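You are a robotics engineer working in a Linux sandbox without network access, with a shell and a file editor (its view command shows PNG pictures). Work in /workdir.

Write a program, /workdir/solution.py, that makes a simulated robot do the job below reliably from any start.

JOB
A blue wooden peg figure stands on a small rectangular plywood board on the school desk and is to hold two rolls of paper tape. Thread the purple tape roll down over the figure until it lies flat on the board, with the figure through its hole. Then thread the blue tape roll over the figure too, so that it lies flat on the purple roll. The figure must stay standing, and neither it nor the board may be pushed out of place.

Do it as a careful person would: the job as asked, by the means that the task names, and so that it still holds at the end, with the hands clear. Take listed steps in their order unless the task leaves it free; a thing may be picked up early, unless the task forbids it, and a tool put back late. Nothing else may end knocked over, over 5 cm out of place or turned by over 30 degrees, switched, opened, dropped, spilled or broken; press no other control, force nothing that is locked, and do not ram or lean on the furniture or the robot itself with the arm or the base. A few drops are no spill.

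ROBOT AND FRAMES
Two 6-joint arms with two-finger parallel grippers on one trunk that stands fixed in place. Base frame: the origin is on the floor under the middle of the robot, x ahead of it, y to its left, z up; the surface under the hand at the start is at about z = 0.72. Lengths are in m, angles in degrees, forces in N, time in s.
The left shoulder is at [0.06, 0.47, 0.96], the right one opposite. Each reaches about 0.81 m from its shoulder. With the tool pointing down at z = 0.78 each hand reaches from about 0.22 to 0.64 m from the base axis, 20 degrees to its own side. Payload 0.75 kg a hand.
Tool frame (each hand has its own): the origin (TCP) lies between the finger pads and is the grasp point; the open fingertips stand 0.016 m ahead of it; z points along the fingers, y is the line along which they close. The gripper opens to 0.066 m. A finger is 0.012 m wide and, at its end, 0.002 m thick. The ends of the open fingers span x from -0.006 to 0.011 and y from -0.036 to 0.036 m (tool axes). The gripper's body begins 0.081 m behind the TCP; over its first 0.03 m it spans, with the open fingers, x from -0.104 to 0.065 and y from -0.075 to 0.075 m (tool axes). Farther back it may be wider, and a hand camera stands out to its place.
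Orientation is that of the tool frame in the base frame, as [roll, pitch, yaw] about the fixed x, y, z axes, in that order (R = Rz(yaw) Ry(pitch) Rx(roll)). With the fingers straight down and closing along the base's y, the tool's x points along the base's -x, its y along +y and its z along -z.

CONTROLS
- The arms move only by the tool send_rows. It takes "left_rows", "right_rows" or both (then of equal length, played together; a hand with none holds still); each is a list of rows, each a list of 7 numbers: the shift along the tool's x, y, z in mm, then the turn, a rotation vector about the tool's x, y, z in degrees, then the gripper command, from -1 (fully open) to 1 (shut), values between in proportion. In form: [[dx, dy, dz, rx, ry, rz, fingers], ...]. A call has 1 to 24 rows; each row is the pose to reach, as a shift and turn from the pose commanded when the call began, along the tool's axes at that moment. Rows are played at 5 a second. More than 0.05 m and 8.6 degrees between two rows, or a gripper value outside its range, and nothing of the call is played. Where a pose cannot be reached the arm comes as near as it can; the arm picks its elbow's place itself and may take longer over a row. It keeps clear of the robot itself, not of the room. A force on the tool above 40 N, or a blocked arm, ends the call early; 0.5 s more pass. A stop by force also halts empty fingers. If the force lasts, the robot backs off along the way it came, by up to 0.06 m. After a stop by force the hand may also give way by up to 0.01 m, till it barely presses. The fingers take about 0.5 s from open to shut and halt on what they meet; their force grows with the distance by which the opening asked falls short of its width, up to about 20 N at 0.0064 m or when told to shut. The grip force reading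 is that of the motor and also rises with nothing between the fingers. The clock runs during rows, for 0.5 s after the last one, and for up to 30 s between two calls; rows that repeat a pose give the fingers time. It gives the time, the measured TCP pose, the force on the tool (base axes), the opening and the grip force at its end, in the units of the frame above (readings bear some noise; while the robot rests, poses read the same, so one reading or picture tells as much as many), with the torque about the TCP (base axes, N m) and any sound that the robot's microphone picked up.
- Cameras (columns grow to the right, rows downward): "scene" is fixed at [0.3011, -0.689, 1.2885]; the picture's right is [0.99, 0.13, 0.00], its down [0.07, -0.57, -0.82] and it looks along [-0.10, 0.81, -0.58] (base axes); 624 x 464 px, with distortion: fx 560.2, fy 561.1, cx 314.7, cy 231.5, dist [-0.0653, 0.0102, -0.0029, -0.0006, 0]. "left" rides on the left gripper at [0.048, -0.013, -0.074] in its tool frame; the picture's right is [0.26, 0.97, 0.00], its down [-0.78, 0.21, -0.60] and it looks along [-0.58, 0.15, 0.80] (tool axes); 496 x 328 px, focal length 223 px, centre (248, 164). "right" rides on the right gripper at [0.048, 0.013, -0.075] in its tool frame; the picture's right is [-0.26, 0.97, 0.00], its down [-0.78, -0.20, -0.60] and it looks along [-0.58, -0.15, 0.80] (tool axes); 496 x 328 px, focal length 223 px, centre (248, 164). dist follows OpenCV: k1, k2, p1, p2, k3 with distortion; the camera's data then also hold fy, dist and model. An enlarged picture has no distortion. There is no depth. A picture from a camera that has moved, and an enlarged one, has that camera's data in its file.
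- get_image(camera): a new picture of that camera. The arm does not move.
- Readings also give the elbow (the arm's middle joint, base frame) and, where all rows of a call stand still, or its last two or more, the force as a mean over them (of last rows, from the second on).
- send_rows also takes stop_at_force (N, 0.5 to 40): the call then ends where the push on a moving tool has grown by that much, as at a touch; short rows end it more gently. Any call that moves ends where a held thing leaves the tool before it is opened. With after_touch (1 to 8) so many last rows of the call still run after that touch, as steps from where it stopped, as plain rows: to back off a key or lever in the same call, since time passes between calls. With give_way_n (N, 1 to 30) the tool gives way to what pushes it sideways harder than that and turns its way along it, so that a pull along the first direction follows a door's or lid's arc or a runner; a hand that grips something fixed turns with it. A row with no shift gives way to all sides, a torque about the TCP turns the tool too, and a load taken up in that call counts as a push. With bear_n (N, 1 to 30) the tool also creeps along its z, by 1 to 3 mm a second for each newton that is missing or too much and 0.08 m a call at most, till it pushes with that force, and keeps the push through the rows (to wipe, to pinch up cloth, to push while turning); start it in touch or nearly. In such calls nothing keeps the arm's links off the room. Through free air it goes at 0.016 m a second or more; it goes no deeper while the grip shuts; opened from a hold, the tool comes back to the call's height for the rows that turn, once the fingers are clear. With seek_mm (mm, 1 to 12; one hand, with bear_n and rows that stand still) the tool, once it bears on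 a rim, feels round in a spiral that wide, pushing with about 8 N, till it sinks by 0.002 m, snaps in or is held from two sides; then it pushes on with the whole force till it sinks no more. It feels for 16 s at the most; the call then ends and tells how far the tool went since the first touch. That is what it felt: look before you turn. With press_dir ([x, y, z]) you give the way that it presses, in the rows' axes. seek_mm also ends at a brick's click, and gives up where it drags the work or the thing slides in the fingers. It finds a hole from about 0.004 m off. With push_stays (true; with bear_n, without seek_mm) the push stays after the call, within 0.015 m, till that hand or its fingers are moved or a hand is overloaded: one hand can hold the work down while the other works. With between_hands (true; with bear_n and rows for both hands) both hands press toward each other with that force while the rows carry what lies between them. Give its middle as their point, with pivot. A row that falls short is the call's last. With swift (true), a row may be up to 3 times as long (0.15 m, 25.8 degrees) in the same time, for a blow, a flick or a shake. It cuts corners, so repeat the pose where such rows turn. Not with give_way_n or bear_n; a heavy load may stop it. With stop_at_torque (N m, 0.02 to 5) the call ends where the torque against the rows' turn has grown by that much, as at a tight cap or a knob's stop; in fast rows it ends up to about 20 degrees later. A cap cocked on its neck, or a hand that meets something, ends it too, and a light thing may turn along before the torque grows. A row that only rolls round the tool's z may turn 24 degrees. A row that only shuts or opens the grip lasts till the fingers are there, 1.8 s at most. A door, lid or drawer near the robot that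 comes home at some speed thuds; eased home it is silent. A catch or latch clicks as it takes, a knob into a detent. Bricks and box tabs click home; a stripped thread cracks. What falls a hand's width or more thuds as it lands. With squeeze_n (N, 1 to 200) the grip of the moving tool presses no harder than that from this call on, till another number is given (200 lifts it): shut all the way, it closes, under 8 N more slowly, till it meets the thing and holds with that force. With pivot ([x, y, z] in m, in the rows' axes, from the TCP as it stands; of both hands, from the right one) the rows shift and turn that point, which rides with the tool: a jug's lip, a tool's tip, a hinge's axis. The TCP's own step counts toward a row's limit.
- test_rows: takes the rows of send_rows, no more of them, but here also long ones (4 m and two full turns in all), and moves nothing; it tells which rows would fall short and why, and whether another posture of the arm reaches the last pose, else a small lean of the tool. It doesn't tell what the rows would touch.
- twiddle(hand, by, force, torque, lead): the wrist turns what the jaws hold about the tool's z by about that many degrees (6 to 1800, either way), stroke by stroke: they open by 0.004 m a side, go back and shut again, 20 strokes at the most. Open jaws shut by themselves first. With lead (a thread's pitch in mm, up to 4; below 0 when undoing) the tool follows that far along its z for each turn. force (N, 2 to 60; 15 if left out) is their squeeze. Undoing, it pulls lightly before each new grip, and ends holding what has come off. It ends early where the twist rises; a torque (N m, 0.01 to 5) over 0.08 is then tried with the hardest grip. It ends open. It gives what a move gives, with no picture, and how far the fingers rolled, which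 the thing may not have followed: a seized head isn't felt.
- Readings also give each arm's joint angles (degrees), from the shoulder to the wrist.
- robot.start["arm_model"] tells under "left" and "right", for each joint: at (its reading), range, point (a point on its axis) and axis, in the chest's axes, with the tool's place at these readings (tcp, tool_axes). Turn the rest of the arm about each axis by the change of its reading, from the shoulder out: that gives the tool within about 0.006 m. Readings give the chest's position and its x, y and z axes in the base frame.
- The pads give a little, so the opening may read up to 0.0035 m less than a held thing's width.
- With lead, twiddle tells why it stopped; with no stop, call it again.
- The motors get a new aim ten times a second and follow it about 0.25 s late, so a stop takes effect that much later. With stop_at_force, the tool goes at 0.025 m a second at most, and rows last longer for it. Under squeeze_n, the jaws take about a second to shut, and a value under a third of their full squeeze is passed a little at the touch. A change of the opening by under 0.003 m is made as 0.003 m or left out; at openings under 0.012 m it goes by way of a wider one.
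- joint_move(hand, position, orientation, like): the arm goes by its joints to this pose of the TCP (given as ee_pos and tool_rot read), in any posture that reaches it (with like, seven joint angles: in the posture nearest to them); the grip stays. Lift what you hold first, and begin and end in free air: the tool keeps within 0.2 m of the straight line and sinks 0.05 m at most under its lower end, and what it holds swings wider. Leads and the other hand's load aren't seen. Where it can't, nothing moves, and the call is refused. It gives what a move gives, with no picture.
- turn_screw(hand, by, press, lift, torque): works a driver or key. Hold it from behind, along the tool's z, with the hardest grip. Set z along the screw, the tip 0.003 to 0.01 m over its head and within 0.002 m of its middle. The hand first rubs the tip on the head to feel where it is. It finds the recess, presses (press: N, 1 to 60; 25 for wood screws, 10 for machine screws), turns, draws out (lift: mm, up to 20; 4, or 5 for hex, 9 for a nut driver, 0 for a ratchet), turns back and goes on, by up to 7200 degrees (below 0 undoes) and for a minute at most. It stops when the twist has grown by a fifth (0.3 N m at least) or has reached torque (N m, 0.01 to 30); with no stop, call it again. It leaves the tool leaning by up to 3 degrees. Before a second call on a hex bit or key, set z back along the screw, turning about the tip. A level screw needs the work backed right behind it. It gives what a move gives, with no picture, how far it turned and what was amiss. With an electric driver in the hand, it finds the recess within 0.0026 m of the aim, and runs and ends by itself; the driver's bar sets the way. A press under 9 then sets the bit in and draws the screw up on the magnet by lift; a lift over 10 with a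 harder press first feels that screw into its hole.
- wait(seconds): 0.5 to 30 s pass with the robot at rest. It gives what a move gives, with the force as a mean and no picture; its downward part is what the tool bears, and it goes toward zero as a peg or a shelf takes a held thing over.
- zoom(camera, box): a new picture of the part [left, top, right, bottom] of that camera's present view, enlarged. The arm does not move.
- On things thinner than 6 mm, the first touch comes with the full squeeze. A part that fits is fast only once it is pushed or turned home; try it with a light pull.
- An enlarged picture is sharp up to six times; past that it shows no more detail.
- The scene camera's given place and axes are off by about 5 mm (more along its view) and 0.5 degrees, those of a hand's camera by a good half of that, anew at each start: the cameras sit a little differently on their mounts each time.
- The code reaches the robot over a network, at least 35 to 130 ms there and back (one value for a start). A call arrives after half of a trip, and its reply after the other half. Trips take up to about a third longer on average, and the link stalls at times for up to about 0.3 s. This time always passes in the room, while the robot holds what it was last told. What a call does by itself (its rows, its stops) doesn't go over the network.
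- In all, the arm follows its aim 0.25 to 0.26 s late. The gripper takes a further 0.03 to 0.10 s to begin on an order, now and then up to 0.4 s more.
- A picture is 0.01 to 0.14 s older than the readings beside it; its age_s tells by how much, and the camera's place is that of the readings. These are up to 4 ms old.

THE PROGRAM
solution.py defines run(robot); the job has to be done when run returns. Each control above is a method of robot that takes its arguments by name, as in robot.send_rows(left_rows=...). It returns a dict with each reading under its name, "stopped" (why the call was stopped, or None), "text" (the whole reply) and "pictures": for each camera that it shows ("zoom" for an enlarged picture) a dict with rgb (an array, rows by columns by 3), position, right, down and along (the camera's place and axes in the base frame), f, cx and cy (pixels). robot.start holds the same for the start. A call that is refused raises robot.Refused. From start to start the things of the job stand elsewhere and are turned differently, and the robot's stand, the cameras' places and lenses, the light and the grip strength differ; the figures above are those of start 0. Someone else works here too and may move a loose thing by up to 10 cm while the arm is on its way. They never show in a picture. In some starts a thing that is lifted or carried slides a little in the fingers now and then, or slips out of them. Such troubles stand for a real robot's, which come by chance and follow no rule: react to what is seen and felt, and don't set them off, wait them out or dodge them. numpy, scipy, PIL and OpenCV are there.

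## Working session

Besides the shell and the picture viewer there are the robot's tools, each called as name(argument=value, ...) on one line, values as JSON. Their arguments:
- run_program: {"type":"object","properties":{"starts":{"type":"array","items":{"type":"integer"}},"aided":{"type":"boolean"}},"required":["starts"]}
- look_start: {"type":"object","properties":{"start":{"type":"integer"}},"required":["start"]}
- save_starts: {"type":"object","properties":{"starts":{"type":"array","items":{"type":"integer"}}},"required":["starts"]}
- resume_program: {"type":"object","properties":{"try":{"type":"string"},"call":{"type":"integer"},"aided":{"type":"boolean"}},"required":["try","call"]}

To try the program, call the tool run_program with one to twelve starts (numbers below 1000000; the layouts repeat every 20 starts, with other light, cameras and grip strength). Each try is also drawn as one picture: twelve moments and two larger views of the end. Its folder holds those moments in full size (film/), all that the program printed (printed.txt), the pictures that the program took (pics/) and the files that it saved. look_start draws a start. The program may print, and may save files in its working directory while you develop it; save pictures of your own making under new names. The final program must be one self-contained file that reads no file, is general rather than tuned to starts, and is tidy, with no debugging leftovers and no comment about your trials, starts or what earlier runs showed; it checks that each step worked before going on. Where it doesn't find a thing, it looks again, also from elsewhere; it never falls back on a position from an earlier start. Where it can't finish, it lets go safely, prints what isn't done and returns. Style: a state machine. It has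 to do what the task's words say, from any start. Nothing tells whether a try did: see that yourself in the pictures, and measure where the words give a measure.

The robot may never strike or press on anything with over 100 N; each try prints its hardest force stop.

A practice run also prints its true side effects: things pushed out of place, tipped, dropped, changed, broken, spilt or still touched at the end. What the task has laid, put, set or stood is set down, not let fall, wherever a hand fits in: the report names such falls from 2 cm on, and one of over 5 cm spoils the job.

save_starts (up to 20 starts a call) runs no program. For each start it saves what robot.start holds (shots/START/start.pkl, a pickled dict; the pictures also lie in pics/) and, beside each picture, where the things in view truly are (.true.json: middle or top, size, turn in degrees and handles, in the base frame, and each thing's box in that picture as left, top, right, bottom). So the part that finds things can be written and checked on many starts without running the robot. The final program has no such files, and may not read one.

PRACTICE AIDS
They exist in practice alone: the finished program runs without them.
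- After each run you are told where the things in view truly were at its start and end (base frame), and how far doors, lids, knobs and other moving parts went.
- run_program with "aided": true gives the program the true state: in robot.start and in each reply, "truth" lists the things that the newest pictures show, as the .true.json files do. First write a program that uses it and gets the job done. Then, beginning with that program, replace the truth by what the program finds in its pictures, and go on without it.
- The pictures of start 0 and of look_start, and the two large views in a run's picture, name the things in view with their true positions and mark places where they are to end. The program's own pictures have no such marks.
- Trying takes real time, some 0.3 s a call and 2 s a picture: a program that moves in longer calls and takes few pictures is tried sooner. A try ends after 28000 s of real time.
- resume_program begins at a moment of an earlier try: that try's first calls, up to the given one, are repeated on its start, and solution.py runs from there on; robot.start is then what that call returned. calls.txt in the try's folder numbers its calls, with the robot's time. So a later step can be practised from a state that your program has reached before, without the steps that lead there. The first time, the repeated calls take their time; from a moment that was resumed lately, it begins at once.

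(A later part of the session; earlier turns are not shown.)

View /workdir/dev/m206.png

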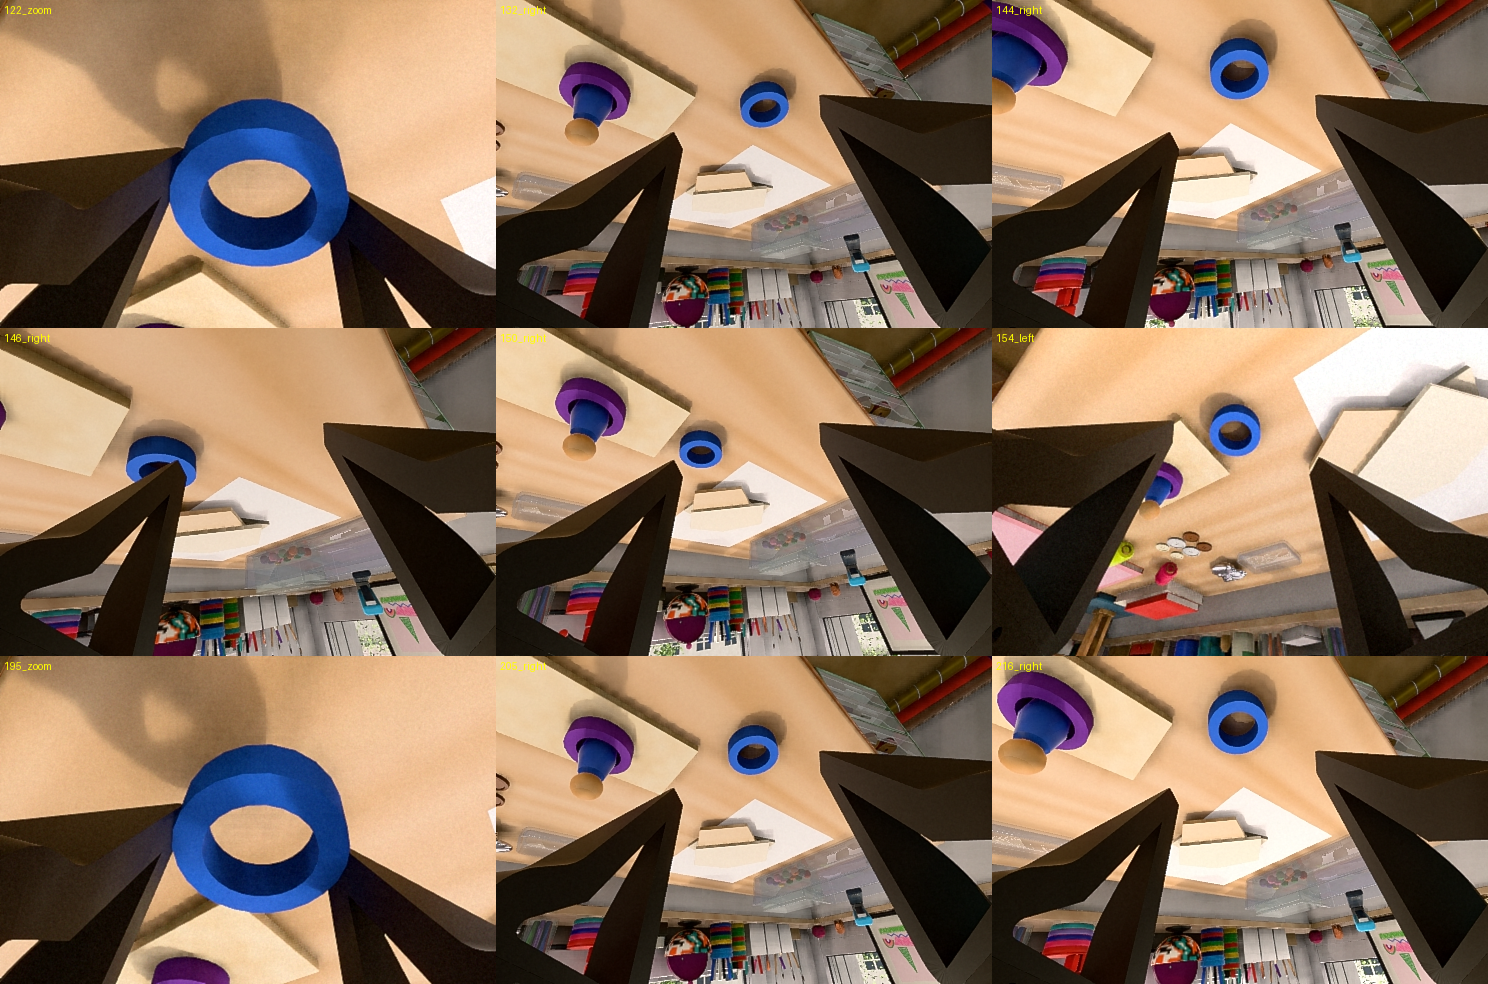

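run_program(starts=[210,211,212,213,214,215,216,217,218,219], aided=false)

```text
start 210: the program ran to its end; ended at 111 s after 114 calls; force stops 0; side effects: none; picture: runs/029_start210/film.png
truly, at the start (base frame, m): paper tape roll middle [0.471, -0.202, 0.727], turned 44.0 degrees; plywood plaque middle [0.46, -0.01, 0.724], turned -90.0 degrees; paper tape roll middle [0.345, 0.08, 0.727], turned 134.0 degrees; twine reel middle [0.542, -0.215, 0.736], turned -86.0 degrees; wooden peg figure middle [0.46, -0.01, 0.758], turned -90.0 degrees; pink paper middle [0.48, -0.38, 0.732], its own corners [[0.338, -0.283, 0.732], [0.342, -0.482, 0.732], [0.622, -0.478, 0.732], [0.618, -0.278, 0.732]], 100% lying open; pink folder middle [0.475, -0.38, 0.726], turned -88.0 degrees; button middle [0.581, -0.148, 0.722], turned -73.0 degrees; button middle [0.584, -0.116, 0.722], turned -99.0 degrees; button middle [0.582, -0.08, 0.722], turned -96.0 degrees; button middle [0.616, -0.148, 0.722], turned -90.0 degrees; twine reel middle [0.643, -0.202, 0.736], turned -65.0 degrees; button middle [0.618, -0.114, 0.722], turned -93.0 degrees; lamp shade middle [0.728, -0.155, 1.164], turned to 0.0 degrees (shut -50.0, open 50.0); button middle [0.618, -0.083, 0.722], turned -76.0 degrees; crumpled foil middle [0.704, -0.094, 0.734], turned -88.0 degrees
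truly, at the end (base frame, m): paper tape roll middle [0.46, -0.009, 0.735], turned 64.0 degrees; plywood plaque middle [0.46, -0.01, 0.724], turned -90.0 degrees; paper tape roll middle [0.459, -0.01, 0.75], turned 153.0 degrees; pink paper middle [0.48, -0.38, 0.732], its own corners [[0.338, -0.283, 0.732], [0.342, -0.482, 0.732], [0.622, -0.478, 0.732], [0.618, -0.278, 0.732]], 100% lying open; pink folder middle [0.475, -0.38, 0.726], turned -88.0 degrees; stapler middle [0.515, 0.558, 0.803], turned -112.0 degrees; plywood star middle [0.438, 0.556, 0.726], turned -68.0 degrees; clear box middle [0.545, 0.438, 0.754], turned -90.0 degrees; clear bead case lid middle [0.608, 0.438, 0.803], turned to -0.0 degrees (shut 0.0, open 105.0); clear box middle [0.5, 0.558, 0.754], turned -90.0 degrees; clear bead case middle [0.61, 0.438, 0.761], turned -90.0 degrees; twine reel middle [0.542, -0.215, 0.736], turned -86.0 degrees; plywood offcut middle [0.581, 0.231, 0.735], turned -39.0 degrees; plywood offcut middle [0.558, 0.209, 0.729], turned -115.0 degrees; plywood offcut middle [0.57, 0.222, 0.723], turned -70.0 degrees; drawing paper middle [0.595, 0.268, 0.72], its own corners [[0.447, 0.373, 0.721], [0.447, 0.163, 0.721], [0.744, 0.163, 0.72], [0.744, 0.373, 0.72]], 100% lying open
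truly, parts that move: lamp shade turns from -50 (shut) to 50 (open) degrees: 0 at the start, 0 to 0 on the way, 0 at the end; clear bead case lid turns from 0 (shut) to 105 (open) degrees: -0 at the start, -0 to -0 on the way, -0 at the end; stapler arm turns from 0 (shut) to 16 (open) degrees: -0 at the start, -0 to -0 on the way, -0 at the end
Done: both rolls lie flat around the standing figure.

start 211: the program ran to its end; ended at 157 s after 147 calls; force stops 0; side effects: none; picture: runs/029_start211/film.png
truly, at the start (base frame, m): paper tape roll middle [0.442, -0.119, 0.727], turned -178.0 degrees; plywood plaque middle [0.51, -0.01, 0.724], turned -90.0 degrees; paper tape roll middle [0.424, 0.085, 0.727], turned -90.0 degrees; wooden peg figure middle [0.51, -0.01, 0.758], turned -90.0 degrees; twine reel middle [0.592, -0.215, 0.736], turned -86.0 degrees; pink paper middle [0.53, -0.38, 0.732], its own corners [[0.388, -0.283, 0.732], [0.392, -0.482, 0.732], [0.672, -0.478, 0.732], [0.668, -0.278, 0.732]], 100% lying open; pink folder middle [0.525, -0.38, 0.726], turned -88.0 degrees; button middle [0.631, -0.148, 0.722], turned -73.0 degrees; button middle [0.634, -0.116, 0.722], turned -99.0 degrees; button middle [0.632, -0.081, 0.722], turned -96.0 degrees; button middle [0.666, -0.148, 0.722], turned -90.0 degrees; button middle [0.668, -0.114, 0.722], turned -93.0 degrees; plywood offcut middle [0.608, 0.209, 0.729], turned -115.0 degrees; twine reel middle [0.693, -0.202, 0.736], turned -65.0 degrees; button middle [0.668, -0.083, 0.722], turned -76.0 degrees; plywood offcut middle [0.631, 0.231, 0.735], turned -39.0 degrees
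truly, at the end (base frame, m): paper tape roll middle [0.51, -0.011, 0.735], turned -148.0 degrees; plywood plaque middle [0.51, -0.01, 0.724], turned -90.0 degrees; paper tape roll middle [0.51, -0.01, 0.75], turned -65.0 degrees; pink paper middle [0.53, -0.38, 0.732], its own corners [[0.388, -0.283, 0.732], [0.392, -0.482, 0.732], [0.672, -0.478, 0.732], [0.668, -0.278, 0.732]], 100% lying open; pink folder middle [0.525, -0.38, 0.726], turned -88.0 degrees; clear box middle [0.595, 0.438, 0.754], turned -90.0 degrees; twine reel middle [0.592, -0.215, 0.736], turned -86.0 degrees; plywood offcut middle [0.608, 0.209, 0.729], turned -115.0 degrees; plywood offcut middle [0.631, 0.231, 0.735], turned -39.0 degrees; plywood offcut middle [0.62, 0.222, 0.723], turned -70.0 degrees; drawing paper middle [0.645, 0.268, 0.72], its own corners [[0.497, 0.373, 0.721], [0.497, 0.163, 0.721], [0.794, 0.163, 0.72], [0.794, 0.373, 0.72]], 100% lying open
truly, parts that move: clear bead case lid turns from 0 (shut) to 105 (open) degrees: -0 at the start, -0 to -0 on the way, -0 at the end; stool seat turns from 0 (shut) to 3600 (open) degrees: -0 at the start, -0 to -0 on the way, -0 at the end; stapler arm turns from 0 (shut) to 16 (open) degrees: -0 at the start, -0 to -0 on the way, -0 at the end
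Done: both rolls lie flat around the standing figure.

start 212: the program ran to its end; ended at 107 s after 116 calls; force stops 0; side effects: none; picture: runs/029_start212/film.png
truly, at the start (base frame, m): paper tape roll middle [0.453, -0.199, 0.727], turned 134.0 degrees; plywood plaque middle [0.46, -0.01, 0.724], turned -90.0 degrees; paper tape roll middle [0.366, 0.115, 0.727], turned 29.0 degrees; wooden peg figure middle [0.46, -0.01, 0.758], turned -90.0 degrees; twine reel middle [0.542, -0.215, 0.736], turned -86.0 degrees; button middle [0.581, -0.147, 0.722], turned -72.0 degrees; plywood offcut middle [0.558, 0.209, 0.729], turned -115.0 degrees; button middle [0.584, -0.116, 0.722], turned -99.0 degrees; button middle [0.582, -0.08, 0.722], turned -96.0 degrees; pink paper middle [0.48, -0.38, 0.732], its own corners [[0.338, -0.282, 0.732], [0.342, -0.482, 0.732], [0.622, -0.478, 0.732], [0.618, -0.278, 0.732]], 100% lying open; pink folder middle [0.475, -0.38, 0.726], turned -88.0 degrees; plywood offcut middle [0.581, 0.231, 0.735], turned -39.0 degrees; plywood offcut middle [0.57, 0.222, 0.723], turned -70.0 degrees; button middle [0.616, -0.147, 0.722], turned -90.0 degrees; button middle [0.618, -0.114, 0.722], turned -93.0 degrees; lamp shade middle [0.728, -0.155, 1.164], turned to 0.0 degrees (shut -50.0, open 50.0)
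truly, at the end (base frame, m): paper tape roll middle [0.461, -0.008, 0.735], turned 157.0 degrees; plywood plaque middle [0.46, -0.01, 0.724], turned -90.0 degrees; paper tape roll middle [0.46, -0.007, 0.75], turned 60.0 degrees; stapler arm middle [0.514, 0.556, 0.835], turned to -0.0 degrees (shut 0.0, open 16.0); pink paper middle [0.48, -0.38, 0.732], its own corners [[0.338, -0.282, 0.732], [0.342, -0.482, 0.732], [0.622, -0.478, 0.732], [0.618, -0.278, 0.732]], 100% lying open; pink folder middle [0.475, -0.38, 0.726], turned -88.0 degrees; stapler middle [0.515, 0.558, 0.803], turned -112.0 degrees; plywood star middle [0.437, 0.556, 0.726], turned -68.0 degrees; clear box middle [0.545, 0.438, 0.754], turned -90.0 degrees; clear bead case lid middle [0.608, 0.438, 0.803], turned to -0.0 degrees (shut 0.0, open 105.0); clear box middle [0.5, 0.558, 0.754], turned -90.0 degrees; wooden bead middle [0.57, 0.439, 0.735], turned -102.0 degrees; wooden bead middle [0.573, 0.416, 0.735], turned -77.0 degrees; wooden bead middle [0.57, 0.46, 0.735], turned -66.0 degrees; clear bead case middle [0.61, 0.438, 0.761], turned -90.0 degrees; wooden bead middle [0.598, 0.414, 0.735], turned -85.0 degrees
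truly, parts that move: lamp shade turns from -50 (shut) to 50 (open) degrees: 0 at the start, 0 to 0 on the way, 0 at the end; stapler arm turns from 0 (shut) to 16 (open) degrees: -0 at the start, -0 to -0 on the way, -0 at the end; clear bead case lid turns from 0 (shut) to 105 (open) degrees: -0 at the start, -0 to -0 on the way, -0 at the end
Done: both rolls lie flat around the standing figure.

start 213: the program ran to its end; ended at 110 s after 122 calls; force stops 0; side effects: none; picture: runs/029_start213/film.png
truly, at the start (base frame, m): paper tape roll middle [0.352, -0.267, 0.727], turned 177.0 degrees; plywood plaque middle [0.46, -0.06, 0.724], turned -90.0 degrees; paper tape roll middle [0.343, -0.02, 0.727], turned -8.0 degrees; wooden peg figure middle [0.46, -0.06, 0.758], turned -90.0 degrees; twine reel middle [0.542, -0.265, 0.736], turned -86.0 degrees; pink paper middle [0.48, -0.43, 0.732], its own corners [[0.338, -0.332, 0.732], [0.342, -0.532, 0.732], [0.622, -0.528, 0.732], [0.618, -0.328, 0.732]], 100% lying open; pink folder middle [0.475, -0.43, 0.726], turned -88.0 degrees; lamp shade middle [0.728, -0.205, 1.164], turned to 0.0 degrees (shut -50.0, open 50.0); button middle [0.581, -0.197, 0.722], turned -72.0 degrees; button middle [0.584, -0.166, 0.722], turned -99.0 degrees; twine reel middle [0.643, -0.252, 0.736], turned -65.0 degrees; button middle [0.582, -0.13, 0.722], turned -96.0 degrees; button middle [0.616, -0.197, 0.722], turned -90.0 degrees; button middle [0.618, -0.164, 0.722], turned -93.0 degrees; button middle [0.618, -0.133, 0.722], turned -76.0 degrees
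truly, at the end (base frame, m): paper tape roll middle [0.46, -0.058, 0.735], turned -172.0 degrees; plywood plaque middle [0.46, -0.06, 0.724], turned -90.0 degrees; paper tape roll middle [0.459, -0.06, 0.75], turned 25.0 degrees; stapler arm middle [0.514, 0.506, 0.835], turned to -0.0 degrees (shut 0.0, open 16.0); stapler middle [0.515, 0.508, 0.803], turned -112.0 degrees; pink paper middle [0.48, -0.43, 0.732], its own corners [[0.338, -0.332, 0.732], [0.342, -0.532, 0.732], [0.622, -0.528, 0.732], [0.618, -0.328, 0.732]], 100% lying open; pink folder middle [0.475, -0.43, 0.726], turned -88.0 degrees; plywood star middle [0.437, 0.506, 0.726], turned -68.0 degrees; clear box middle [0.5, 0.508, 0.754], turned -90.0 degrees; clear box middle [0.545, 0.388, 0.754], turned -90.0 degrees; clear bead case lid middle [0.608, 0.388, 0.803], turned to -0.0 degrees (shut 0.0, open 105.0); wooden bead middle [0.57, 0.41, 0.735], turned -66.0 degrees; wooden bead middle [0.57, 0.389, 0.735], turned -102.0 degrees; wooden bead middle [0.573, 0.366, 0.735], turned -77.0 degrees; twine reel middle [0.542, -0.265, 0.736], turned -86.0 degrees; clear bead case middle [0.61, 0.388, 0.761], turned -90.0 degrees
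truly, parts that move: lamp shade turns from -50 (shut) to 50 (open) degrees: 0 at the start, 0 to 0 on the way, 0 at the end; stapler arm turns from 0 (shut) to 16 (open) degrees: -0 at the start, -0 to -0 on the way, -0 at the end; clear bead case lid turns from 0 (shut) to 105 (open) degrees: -0 at the start, -0 to -0 on the way, -0 at the end
Done: both rolls lie flat around the standing figure.

start 214: the program ran to its end; ended at 109 s after 116 calls; force stops 0; side effects: none; picture: runs/029_start214/film.png
truly, at the start (base frame, m): paper tape roll middle [0.35, -0.122, 0.727], turned 150.0 degrees; plywood plaque middle [0.46, -0.01, 0.724], turned -90.0 degrees; paper tape roll middle [0.386, 0.114, 0.727], turned 74.0 degrees; twine reel middle [0.542, -0.215, 0.736], turned -86.0 degrees; wooden peg figure middle [0.46, -0.01, 0.758], turned -90.0 degrees; pink paper middle [0.48, -0.38, 0.732], its own corners [[0.338, -0.283, 0.732], [0.342, -0.482, 0.732], [0.622, -0.478, 0.732], [0.618, -0.278, 0.732]], 100% lying open; pink folder middle [0.475, -0.38, 0.726], turned -88.0 degrees; button middle [0.581, -0.148, 0.722], turned -73.0 degrees; button middle [0.584, -0.116, 0.722], turned -99.0 degrees; button middle [0.582, -0.08, 0.722], turned -96.0 degrees; button middle [0.616, -0.148, 0.722], turned -90.0 degrees; twine reel middle [0.643, -0.202, 0.736], turned -65.0 degrees; button middle [0.618, -0.114, 0.722], turned -93.0 degrees; button middle [0.618, -0.083, 0.722], turned -76.0 degrees; plywood offcut middle [0.558, 0.209, 0.729], turned -115.0 degrees; plywood offcut middle [0.581, 0.231, 0.735], turned -39.0 degrees
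truly, at the end (base frame, m): paper tape roll middle [0.461, -0.007, 0.735], turned 163.0 degrees; plywood plaque middle [0.46, -0.01, 0.724], turned -90.0 degrees; paper tape roll middle [0.462, -0.01, 0.75], turned 68.0 degrees; pink paper middle [0.48, -0.38, 0.732], its own corners [[0.338, -0.283, 0.732], [0.342, -0.482, 0.732], [0.622, -0.478, 0.732], [0.618, -0.278, 0.732]], 100% lying open; pink folder middle [0.475, -0.38, 0.726], turned -88.0 degrees; twine reel middle [0.542, -0.215, 0.736], turned -86.0 degrees; plywood offcut middle [0.581, 0.231, 0.735], turned -39.0 degrees; plywood offcut middle [0.558, 0.209, 0.729], turned -115.0 degrees; plywood offcut middle [0.57, 0.222, 0.723], turned -70.0 degrees; drawing paper middle [0.595, 0.268, 0.72], its own corners [[0.447, 0.373, 0.721], [0.447, 0.163, 0.721], [0.744, 0.163, 0.72], [0.744, 0.373, 0.72]], 100% lying open; lamp arm middle [0.726, -0.506, 1.069], turned to -0.0 degrees (shut -25.0, open 15.0)
truly, parts that move: clear bead case lid turns from 0 (shut) to 105 (open) degrees: -0 at the start, -0 to -0 on the way, -0 at the end; stapler arm turns from 0 (shut) to 16 (open) degrees: -0 at the start, -0 to -0 on the way, -0 at the end; stool seat turns from 0 (shut) to 3600 (open) degrees: -0 at the start, -0 to -0 on the way, -0 at the end; lamp arm turns from -25 (shut) to 15 (open) degrees: -0 at the start, -0 to -0 on the way, -0 at the end
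Done: both rolls lie flat around the standing figure.

start 215: the program ran to its end; ended at 151 s after 165 calls; force stops 0; side effects: none; picture: runs/029_start215/film.png
truly, at the start (base frame, m): paper tape roll middle [0.364, -0.233, 0.727], turned 52.0 degrees; plywood plaque middle [0.46, -0.06, 0.724], turned -90.0 degrees; paper tape roll middle [0.343, 0.146, 0.727], turned -26.0 degrees; twine reel middle [0.542, -0.265, 0.736], turned -86.0 degrees; wooden peg figure middle [0.46, -0.06, 0.758], turned -90.0 degrees; pink paper middle [0.48, -0.43, 0.732], its own corners [[0.338, -0.333, 0.732], [0.342, -0.532, 0.732], [0.622, -0.528, 0.732], [0.618, -0.328, 0.732]], 100% lying open; pink folder middle [0.475, -0.43, 0.726], turned -88.0 degrees; button middle [0.581, -0.198, 0.722], turned -73.0 degrees; button middle [0.584, -0.166, 0.722], turned -99.0 degrees; twine reel middle [0.643, -0.252, 0.736], turned -65.0 degrees; button middle [0.616, -0.198, 0.722], turned -90.0 degrees; button middle [0.582, -0.13, 0.722], turned -96.0 degrees; plywood offcut middle [0.558, 0.159, 0.729], turned -115.0 degrees; lamp shade middle [0.728, -0.205, 1.164], turned to 0.0 degrees (shut -50.0, open 50.0); button middle [0.618, -0.164, 0.722], turned -93.0 degrees; plywood offcut middle [0.581, 0.181, 0.735], turned -39.0 degrees
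truly, at the end (base frame, m): paper tape roll middle [0.46, -0.06, 0.735], turned 62.0 degrees; plywood plaque middle [0.46, -0.06, 0.724], turned -90.0 degrees; paper tape roll middle [0.459, -0.06, 0.75], turned -79.0 degrees; stapler arm middle [0.514, 0.506, 0.835], turned to -0.0 degrees (shut 0.0, open 16.0); stapler middle [0.515, 0.508, 0.803], turned -112.0 degrees; pink paper middle [0.48, -0.43, 0.732], its own corners [[0.338, -0.333, 0.732], [0.342, -0.532, 0.732], [0.622, -0.528, 0.732], [0.618, -0.328, 0.732]], 100% lying open; pink folder middle [0.475, -0.43, 0.726], turned -88.0 degrees; plywood star middle [0.438, 0.506, 0.726], turned -68.0 degrees; clear box middle [0.5, 0.508, 0.754], turned -90.0 degrees; clear box middle [0.545, 0.388, 0.754], turned -90.0 degrees; clear bead case lid middle [0.608, 0.388, 0.803], turned to -0.0 degrees (shut 0.0, open 105.0); wooden bead middle [0.57, 0.41, 0.735], turned -66.0 degrees; wooden bead middle [0.57, 0.389, 0.735], turned -102.0 degrees; wooden bead middle [0.573, 0.366, 0.735], turned -77.0 degrees; twine reel middle [0.542, -0.265, 0.736], turned -86.0 degrees; clear bead case middle [0.61, 0.388, 0.761], turned -90.0 degrees
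truly, parts that move: lamp shade turns from -50 (shut) to 50 (open) degrees: 0 at the start, 0 to 0 on the way, 0 at the end; stapler arm turns from 0 (shut) to 16 (open) degrees: -0 at the start, -0 to -0 on the way, -0 at the end; clear bead case lid turns from 0 (shut) to 105 (open) degrees: -0 at the start, -0 to -0 on the way, -0 at the end
Done: both rolls lie flat around the standing figure.

start 216: the program ran to its end; ended at 128 s after 145 calls; force stops 0; side effects: none; picture: runs/029_start216/film.png
truly, at the start (base frame, m): paper tape roll middle [0.304, -0.291, 0.727], turned -138.0 degrees; plywood plaque middle [0.41, -0.11, 0.724], turned -90.0 degrees; paper tape roll middle [0.31, 0.0, 0.727], turned -54.0 degrees; pink paper middle [0.43, -0.48, 0.732], its own corners [[0.288, -0.382, 0.732], [0.292, -0.582, 0.732], [0.572, -0.578, 0.732], [0.568, -0.378, 0.732]], 100% lying open; pink folder middle [0.425, -0.48, 0.726], turned -88.0 degrees; twine reel middle [0.492, -0.315, 0.736], turned -86.0 degrees; wooden peg figure middle [0.41, -0.11, 0.758], turned -90.0 degrees; twine reel middle [0.593, -0.302, 0.736], turned -65.0 degrees; button middle [0.531, -0.247, 0.722], turned -72.0 degrees; plywood offcut middle [0.508, 0.109, 0.729], turned -115.0 degrees; button middle [0.566, -0.247, 0.722], turned -90.0 degrees; button middle [0.534, -0.216, 0.722], turned -99.0 degrees; plywood offcut middle [0.531, 0.131, 0.735], turned -39.0 degrees; plywood offcut middle [0.52, 0.122, 0.723], turned -70.0 degrees; button middle [0.568, -0.214, 0.722], turned -93.0 degrees; button middle [0.532, -0.18, 0.722], turned -96.0 degrees
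truly, at the end (base frame, m): paper tape roll middle [0.409, -0.111, 0.735], turned -115.0 degrees; plywood plaque middle [0.41, -0.11, 0.724], turned -90.0 degrees; paper tape roll middle [0.411, -0.109, 0.75], turned -71.0 degrees; stapler arm middle [0.464, 0.456, 0.835], turned to -0.0 degrees (shut 0.0, open 16.0); stapler middle [0.465, 0.458, 0.803], turned -112.0 degrees; plywood star middle [0.387, 0.456, 0.726], turned -68.0 degrees; clear box middle [0.45, 0.458, 0.754], turned -90.0 degrees; pink paper middle [0.43, -0.48, 0.732], its own corners [[0.288, -0.382, 0.732], [0.292, -0.582, 0.732], [0.572, -0.578, 0.732], [0.568, -0.378, 0.732]], 100% lying open; pink folder middle [0.425, -0.48, 0.726], turned -88.0 degrees; clear bead case lid middle [0.558, 0.338, 0.803], turned to -0.0 degrees (shut 0.0, open 105.0); clear box middle [0.495, 0.338, 0.754], turned -90.0 degrees; twine reel middle [0.492, -0.315, 0.736], turned -86.0 degrees; clear bead case middle [0.56, 0.338, 0.761], turned -90.0 degrees; button middle [0.531, -0.247, 0.722], turned -72.0 degrees; twine reel middle [0.593, -0.302, 0.736], turned -65.0 degrees; wooden peg figure middle [0.41, -0.11, 0.758], turned -90.0 degrees
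truly, parts that move: stapler arm turns from 0 (shut) to 16 (open) degrees: -0 at the start, -0 to -0 on the way, -0 at the end; clear bead case lid turns from 0 (shut) to 105 (open) degrees: -0 at the start, -0 to -0 on the way, -0 at the end
Done: both rolls lie flat around the standing figure.

start 217: the program ran to its end; ended at 112 s after 140 calls; force stops 0; side effects: none; picture: runs/029_start217/film.png
truly, at the start (base frame, m): paper tape roll middle [0.311, -0.231, 0.727], turned -74.0 degrees; plywood plaque middle [0.41, -0.11, 0.724], turned -90.0 degrees; paper tape roll middle [0.337, 0.088, 0.727], turned 48.0 degrees; twine reel middle [0.492, -0.315, 0.736], turned -86.0 degrees; wooden peg figure middle [0.41, -0.11, 0.758], turned -90.0 degrees; button middle [0.531, -0.247, 0.722], turned -72.0 degrees; button middle [0.534, -0.216, 0.722], turned -99.0 degrees; button middle [0.532, -0.18, 0.722], turned -96.0 degrees; button middle [0.566, -0.247, 0.722], turned -90.0 degrees; button middle [0.568, -0.214, 0.722], turned -93.0 degrees; twine reel middle [0.593, -0.302, 0.736], turned -65.0 degrees; button middle [0.568, -0.183, 0.722], turned -76.0 degrees; plywood offcut middle [0.508, 0.109, 0.729], turned -115.0 degrees; lamp shade middle [0.678, -0.255, 1.164], turned to 0.0 degrees (shut -50.0, open 50.0); plywood offcut middle [0.531, 0.131, 0.735], turned -39.0 degrees; plywood offcut middle [0.52, 0.122, 0.723], turned -70.0 degrees
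truly, at the end (base frame, m): paper tape roll middle [0.409, -0.11, 0.735], turned -59.0 degrees; plywood plaque middle [0.41, -0.11, 0.724], turned -90.0 degrees; paper tape roll middle [0.41, -0.11, 0.75], turned 27.0 degrees; stapler arm middle [0.464, 0.456, 0.835], turned to -0.0 degrees (shut 0.0, open 16.0); stapler middle [0.465, 0.458, 0.803], turned -112.0 degrees; plywood star middle [0.387, 0.456, 0.726], turned -68.0 degrees; clear box middle [0.45, 0.458, 0.754], turned -90.0 degrees; pink paper middle [0.43, -0.48, 0.732], its own corners [[0.288, -0.382, 0.732], [0.292, -0.582, 0.732], [0.572, -0.578, 0.732], [0.568, -0.378, 0.732]], 100% lying open; pink folder middle [0.425, -0.48, 0.726], turned -88.0 degrees; clear bead case lid middle [0.558, 0.338, 0.803], turned to -0.0 degrees (shut 0.0, open 105.0); clear box middle [0.495, 0.338, 0.754], turned -90.0 degrees; twine reel middle [0.492, -0.315, 0.736], turned -86.0 degrees; wooden bead middle [0.52, 0.36, 0.735], turned -66.0 degrees; wooden bead middle [0.52, 0.339, 0.735], turned -102.0 degrees; wooden bead middle [0.546, 0.362, 0.735], turned -111.0 degrees; clear bead case middle [0.56, 0.338, 0.761], turned -90.0 degrees
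truly, parts that move: lamp shade turns from -50 (shut) to 50 (open) degrees: 0 at the start, 0 to 0 on the way, 0 at the end; stapler arm turns from 0 (shut) to 16 (open) degrees: -0 at the start, -0 to -0 on the way, -0 at the end; clear bead case lid turns from 0 (shut) to 105 (open) degrees: -0 at the start, -0 to -0 on the way, -0 at the end
Done: both rolls lie flat around the standing figure.

start 218: the program ran to its end; ended at 106 s after 123 calls; force stops 0; side effects: none; picture: runs/029_start218/film.png
truly, at the start (base frame, m): paper tape roll middle [0.335, -0.235, 0.727], turned -174.0 degrees; plywood plaque middle [0.46, -0.06, 0.724], turned -90.0 degrees; paper tape roll middle [0.345, 0.04, 0.727], turned 60.0 degrees; pink paper middle [0.48, -0.43, 0.732], its own corners [[0.338, -0.333, 0.732], [0.342, -0.532, 0.732], [0.622, -0.528, 0.732], [0.618, -0.328, 0.732]], 100% lying open; pink folder middle [0.475, -0.43, 0.726], turned -88.0 degrees; twine reel middle [0.542, -0.265, 0.736], turned -86.0 degrees; wooden peg figure middle [0.46, -0.06, 0.758], turned -90.0 degrees; button middle [0.581, -0.198, 0.722], turned -73.0 degrees; plywood offcut middle [0.558, 0.159, 0.729], turned -115.0 degrees; button middle [0.584, -0.166, 0.722], turned -99.0 degrees; plywood offcut middle [0.581, 0.181, 0.735], turned -39.0 degrees; plywood offcut middle [0.57, 0.172, 0.723], turned -70.0 degrees; twine reel middle [0.643, -0.252, 0.736], turned -65.0 degrees; button middle [0.616, -0.198, 0.722], turned -90.0 degrees; button middle [0.582, -0.13, 0.722], turned -96.0 degrees; button middle [0.618, -0.164, 0.722], turned -93.0 degrees
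truly, at the end (base frame, m): paper tape roll middle [0.459, -0.06, 0.735], turned -153.0 degrees; plywood plaque middle [0.46, -0.06, 0.724], turned -90.0 degrees; paper tape roll middle [0.46, -0.06, 0.75], turned 73.0 degrees; stapler arm middle [0.514, 0.506, 0.835], turned to -0.0 degrees (shut 0.0, open 16.0); stapler middle [0.515, 0.508, 0.803], turned -112.0 degrees; pink paper middle [0.48, -0.43, 0.732], its own corners [[0.338, -0.333, 0.732], [0.342, -0.532, 0.732], [0.622, -0.528, 0.732], [0.618, -0.328, 0.732]], 100% lying open; pink folder middle [0.475, -0.43, 0.726], turned -88.0 degrees; plywood star middle [0.438, 0.506, 0.726], turned -68.0 degrees; clear box middle [0.5, 0.508, 0.754], turned -90.0 degrees; clear box middle [0.545, 0.388, 0.754], turned -90.0 degrees; clear bead case lid middle [0.608, 0.388, 0.803], turned to -0.0 degrees (shut 0.0, open 105.0); twine reel middle [0.542, -0.265, 0.736], turned -86.0 degrees; clear bead case middle [0.61, 0.388, 0.761], turned -90.0 degrees; plywood offcut middle [0.581, 0.181, 0.735], turned -39.0 degrees; button middle [0.581, -0.198, 0.722], turned -73.0 degrees; drawing paper middle [0.595, 0.218, 0.72], its own corners [[0.447, 0.323, 0.721], [0.447, 0.113, 0.721], [0.743, 0.113, 0.72], [0.744, 0.323, 0.72]], 100% lying open
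truly, parts that move: stapler arm turns from 0 (shut) to 16 (open) degrees: -0 at the start, -0 to -0 on the way, -0 at the end; clear bead case lid turns from 0 (shut) to 105 (open) degrees: -0 at the start, -0 to -0 on the way, -0 at the end
Done: both rolls lie flat around the standing figure.

start 219: the program ran to its end; ended at 99 s after 121 calls; force stops 0; side effects: none; picture: runs/029_start219/film.png
truly, at the start (base frame, m): paper tape roll middle [0.311, -0.164, 0.727], turned 26.0 degrees; plywood plaque middle [0.41, -0.11, 0.724], turned -90.0 degrees; paper tape roll middle [0.281, -0.04, 0.727], turned 91.0 degrees; twine reel middle [0.492, -0.315, 0.736], turned -86.0 degrees; wooden peg figure middle [0.41, -0.11, 0.758], turned -90.0 degrees; button middle [0.531, -0.248, 0.722], turned -73.0 degrees; pink paper middle [0.43, -0.48, 0.732], its own corners [[0.288, -0.383, 0.732], [0.292, -0.582, 0.732], [0.572, -0.578, 0.732], [0.568, -0.378, 0.732]], 100% lying open; button middle [0.534, -0.216, 0.722], turned -99.0 degrees; pink folder middle [0.425, -0.48, 0.726], turned -88.0 degrees; plywood offcut middle [0.508, 0.109, 0.729], turned -115.0 degrees; twine reel middle [0.593, -0.302, 0.736], turned -65.0 degrees; button middle [0.566, -0.248, 0.722], turned -90.0 degrees; button middle [0.568, -0.214, 0.722], turned -93.0 degrees; plywood offcut middle [0.531, 0.131, 0.735], turned -39.0 degrees; plywood offcut middle [0.52, 0.122, 0.723], turned -70.0 degrees; drawing paper middle [0.545, 0.168, 0.72], its own corners [[0.397, 0.273, 0.721], [0.396, 0.063, 0.721], [0.693, 0.063, 0.72], [0.694, 0.273, 0.72]], 100% lying open
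truly, at the end (base frame, m): paper tape roll middle [0.411, -0.11, 0.735], turned 25.0 degrees; plywood plaque middle [0.41, -0.11, 0.724], turned -90.0 degrees; paper tape roll middle [0.411, -0.11, 0.75], turned 58.0 degrees; stapler arm middle [0.464, 0.456, 0.835], turned to -0.0 degrees (shut 0.0, open 16.0); stapler middle [0.465, 0.458, 0.803], turned -112.0 degrees; plywood star middle [0.388, 0.456, 0.726], turned -68.0 degrees; clear box middle [0.45, 0.458, 0.754], turned -90.0 degrees; pink paper middle [0.43, -0.48, 0.732], its own corners [[0.288, -0.383, 0.732], [0.292, -0.582, 0.732], [0.572, -0.578, 0.732], [0.568, -0.378, 0.732]], 100% lying open; pink folder middle [0.425, -0.48, 0.726], turned -88.0 degrees; clear bead case lid middle [0.558, 0.338, 0.803], turned to -0.0 degrees (shut 0.0, open 105.0); clear box middle [0.495, 0.338, 0.754], turned -90.0 degrees; twine reel middle [0.492, -0.315, 0.736], turned -86.0 degrees; clear bead case middle [0.56, 0.338, 0.761], turned -90.0 degrees; button middle [0.531, -0.248, 0.722], turned -73.0 degrees; wooden bead middle [0.601, 0.361, 0.735], turned -90.0 degrees; twine reel middle [0.593, -0.302, 0.736], turned -65.0 degrees
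truly, parts that move: stapler arm turns from 0 (shut) to 16 (open) degrees: -0 at the start, -0 to -0 on the way, -0 at the end; clear bead case lid turns from 0 (shut) to 105 (open) degrees: -0 at the start, -0 to -0 on the way, -0 at the end
Done: both rolls lie flat around the standing figure.
```

```bash
cd /workdir && cat > dev/ends.py <<'EOF'
import sys, glob, numpy as np, cv2
from PIL import Image, ImageDraw
runs = sys.argv[2:]
tiles = []
for r in runs:
    im = Image.open(sorted(glob.glob(r + '/film/*.png'))[-1]).convert('RGB')
    hsv = cv2.cvtColor(np.asarray(im), cv2.COLOR_RGB2HSV).astype(int)
    blue = ((abs(hsv[..., 0] - 112) < 8) & (hsv[..., 1] > 150)).astype(np.float32)
    wood = ((abs(hsv[..., 0] - 18) < 9) & (hsv[..., 2] > 110)).astype(np.float32)
    s = cv2.blur(blue, (21, 21)) * cv2.blur(wood, (81, 81)) ** 4
    cy, cx = np.unravel_index(s.argmax(), s.shape)
    t = im.crop((cx - 50, cy - 50, cx + 50, cy + 50)).resize((300, 300), Image.LANCZOS)
    ImageDraw.Draw(t).text((4, 4), r.split('_')[-1], fill=(0, 0, 0))
    tiles.append(t)
n = 5
W = Image.new('RGB', (300 * n, 300 * ((len(tiles) + n - 1) // n)))
for i, t in enumerate(tiles):
    W.paste(t, (300 * (i % n), 300 * (i // n)))
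W.save(sys.argv[1])
EOF
python dev/ends.py dev/ends029.png runs/029_start2*; md5sum solution.py runs/029_start219/solution.py; for r in runs/028_start2* runs/029_start2*; do echo -n "$r zooms=$(grep -c zoom $r/calls.txt) imgs=$(grep -c get_image $r/calls.txt) jm=$(grep -c joint_move $r/calls.txt) | "; cat $r/printed.txt; done
```

```text
01ae660a233b0155f9c045e5e9e4f4b4  solution.py
01ae660a233b0155f9c045e5e9e4f4b4  runs/029_start219/solution.py
runs/028_start200 zooms=17 imgs=17 jm=0 | Done: both rolls lie flat around the standing figure.
runs/028_start201 zooms=18 imgs=18 jm=0 | Done: both rolls lie flat around the standing figure.
runs/028_start202 zooms=18 imgs=15 jm=0 | Done: both rolls lie flat around the standing figure.
runs/028_start203 zooms=18 imgs=17 jm=0 | Done: both rolls lie flat around the standing figure.
runs/028_start204 zooms=18 imgs=13 jm=0 | Done: both rolls lie flat around the standing figure.
runs/028_start205 zooms=18 imgs=22 jm=0 | Done: both rolls lie flat around the standing figure.
runs/028_start206 zooms=22 imgs=27 jm=0 | Done: both rolls lie flat around the standing figure.
runs/028_start207 zooms=19 imgs=22 jm=0 | Done: both rolls lie flat around the standing figure.
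runs/028_start208 zooms=21 imgs=18 jm=0 | Done: both rolls lie flat around the standing figure.
runs/028_start209 zooms=22 imgs=19 jm=0 | Done: both rolls lie flat around the standing figure.
runs/029_start210 zooms=17 imgs=13 jm=0 | Done: both rolls lie flat around the standing figure.
runs/029_start211 zooms=17 imgs=18 jm=0 | Done: both rolls lie flat around the standing figure.
runs/029_start212 zooms=18 imgs=13 jm=0 | Done: both rolls lie flat around the standing figure.
runs/029_start213 zooms=17 imgs=13 jm=0 | Done: both rolls lie flat around the standing figure.
runs/029_start214 zooms=18 imgs=13 jm=0 | Done: both rolls lie flat around the standing figure.
runs/029_start215 zooms=17 imgs=18 jm=0 | Done: both rolls lie flat around the standing figure.
runs/029_start216 zooms=17 imgs=17 jm=0 | Done: both rolls lie flat around the standing figure.
runs/029_start217 zooms=17 imgs=17 jm=0 | Done: both rolls lie flat around the standing figure.
runs/029_start218 zooms=18 imgs=13 jm=0 | Done: both rolls lie flat around the standing figure.
runs/029_start219 zooms=16 imgs=13 jm=0 | Done: both rolls lie flat around the standing figure.
```

View /workdir/dev/ends029.png

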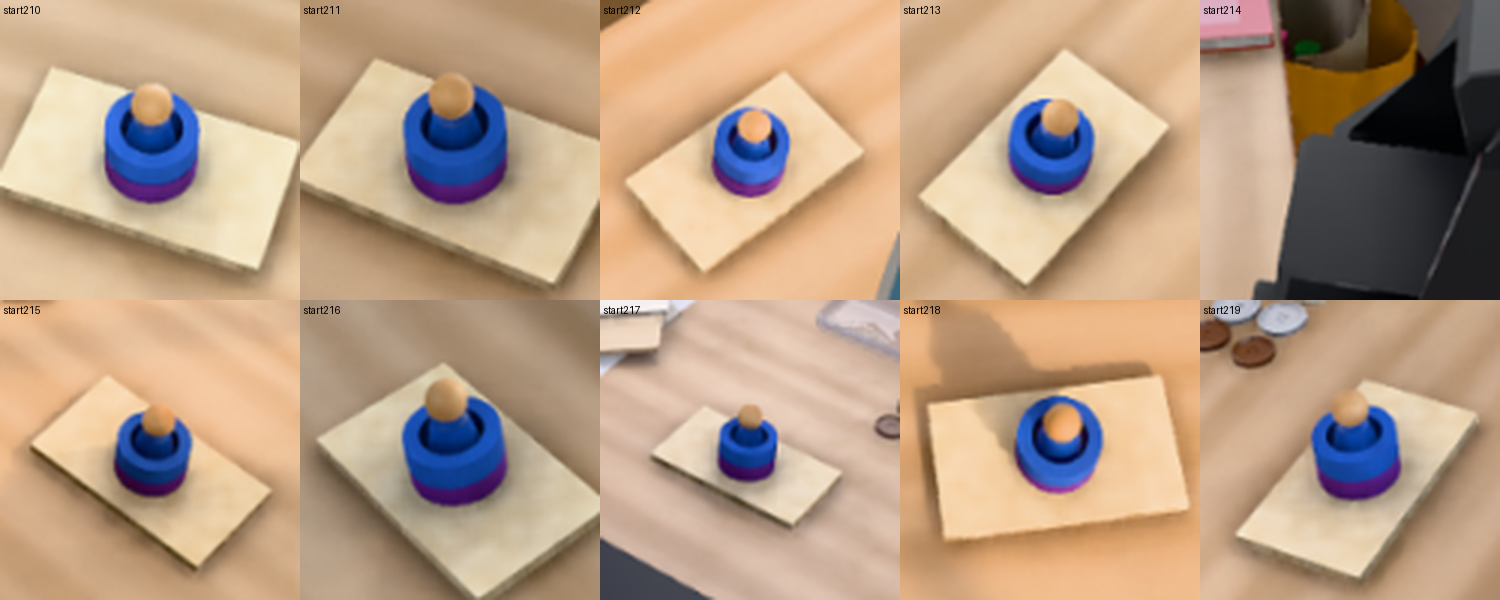

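View /workdir/runs/029_start214/film.png

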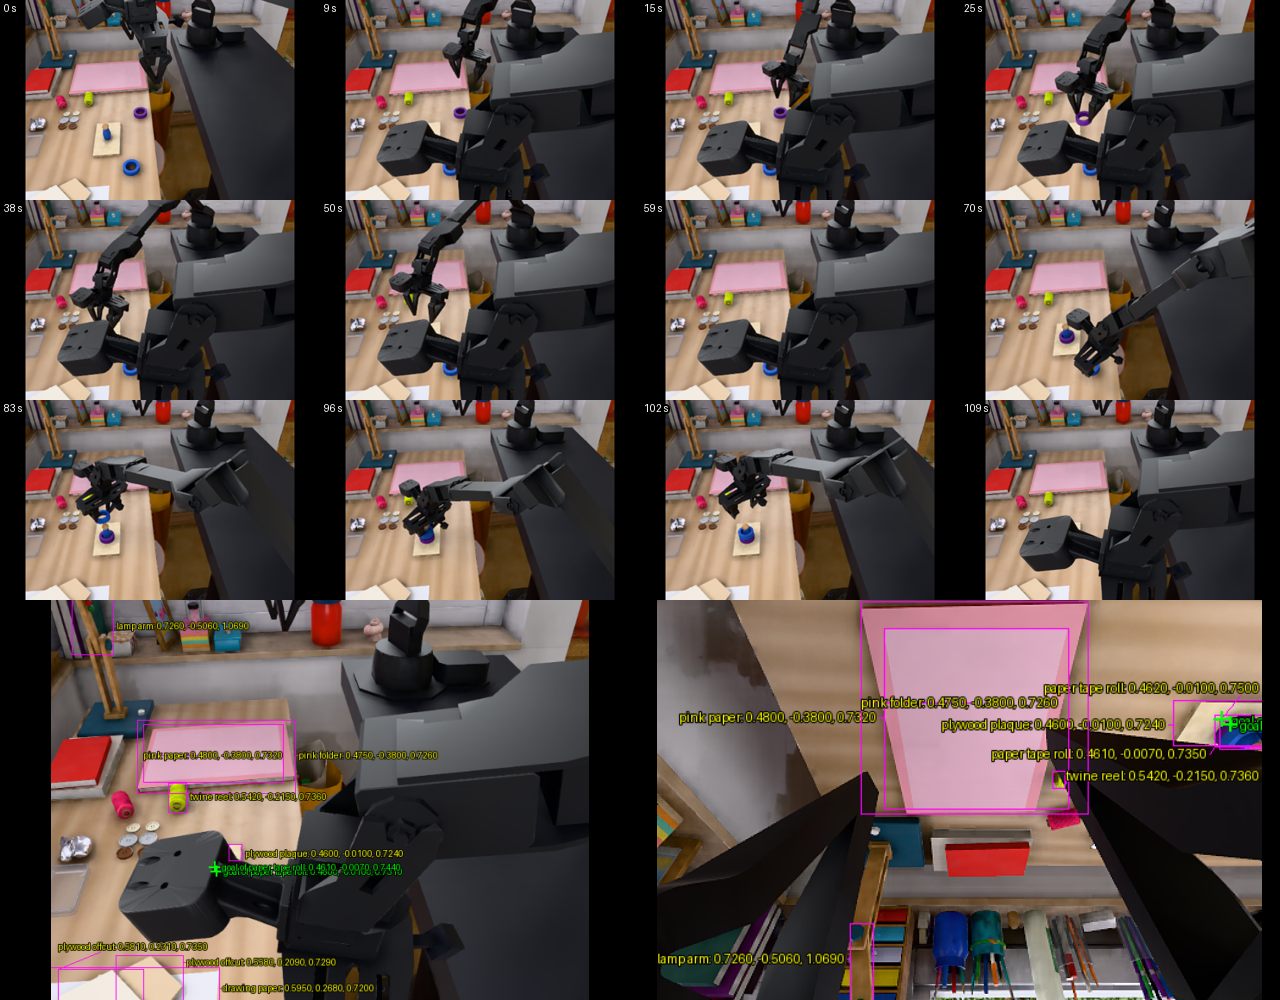

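```bash
cd /workdir && grep -nE "open\(|pickle|truth|DEV|imwrite|\.save\(|np\.load|json|start [0-9]|trial|earlier run" solution.py; echo "--imports/prints"; grep -nE "^import|^from|print\(" solution.py; echo "--head"; sed -n 1,30p solution.py; python -m pyflakes solution.py 2>/dev/null; echo rc=$?
```

```text
--imports/prints
7:from collections import Counter, namedtuple
8:from contextlib import suppress
9:from enum import Enum
11:import cv2
12:import numpy as np
13:from scipy.spatial.transform import Rotation
870:                print(f"{state.name}: {type(error).__name__} {error}")
874:                print(f"Not done: the {roll.colour} roll isn't on the figure ({self.trouble}).")
876:            print("Done: both rolls lie flat around the standing figure.")
--head
"""Threads the purple and then the blue tape roll over the standing peg figure.

The scene camera finds the things roughly. Whatever needs millimetres is measured in the hand
camera, by fitting the outlines of the roll, the figure and the board, because the arms' own
readings are several millimetres and degrees off. The job itself is the state machine in Job.
"""
from collections import Counter, namedtuple
from contextlib import suppress
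from enum import Enum

import cv2
import numpy as np
from scipy.spatial.transform import Rotation

# The things, in metres.
DESK_Z = 0.72
DESK_TINT = 0.7  # blue over red
BOARD_LENGTH, BOARD_WIDTH, BOARD_THICKNESS = 0.14, 0.08, 0.008
BOARD_Z = DESK_Z + BOARD_THICKNESS
ROLL_RADIUS, HOLE_RADIUS, ROLL_HEIGHT = 0.0239, 0.0157, 0.015
BODY_PROFILE = np.array([(0.0, 0.0108), (0.021, 0.0127), (0.037, 0.0088), (0.041, 0.005)])  # height, radius
HEAD_HEIGHT, HEAD_RADIUS = 0.0502, 0.0102
FIGURE_HEIGHT = HEAD_HEIGHT + HEAD_RADIUS
TRAVEL_Z = DESK_Z + 0.125  # a TCP this high keeps the fingers and a held roll above everything

# The fingers: how far they reach beyond the TCP, and the open tips' outlines as the hand camera
# sees them (tool x and y in millimetres, at that reach).
FINGER_REACH = 0.016
FAR_FINGER = [(5.4, 48.9), (9.1, 33.1), (-1.0, 33.1), (-17.5, 44.2)]
NEAR_FINGER = [(5.0, 45.0), (9.1, 33.1), (-1.0, 33.1), (-16.6, 38.6)]
rc=1
```

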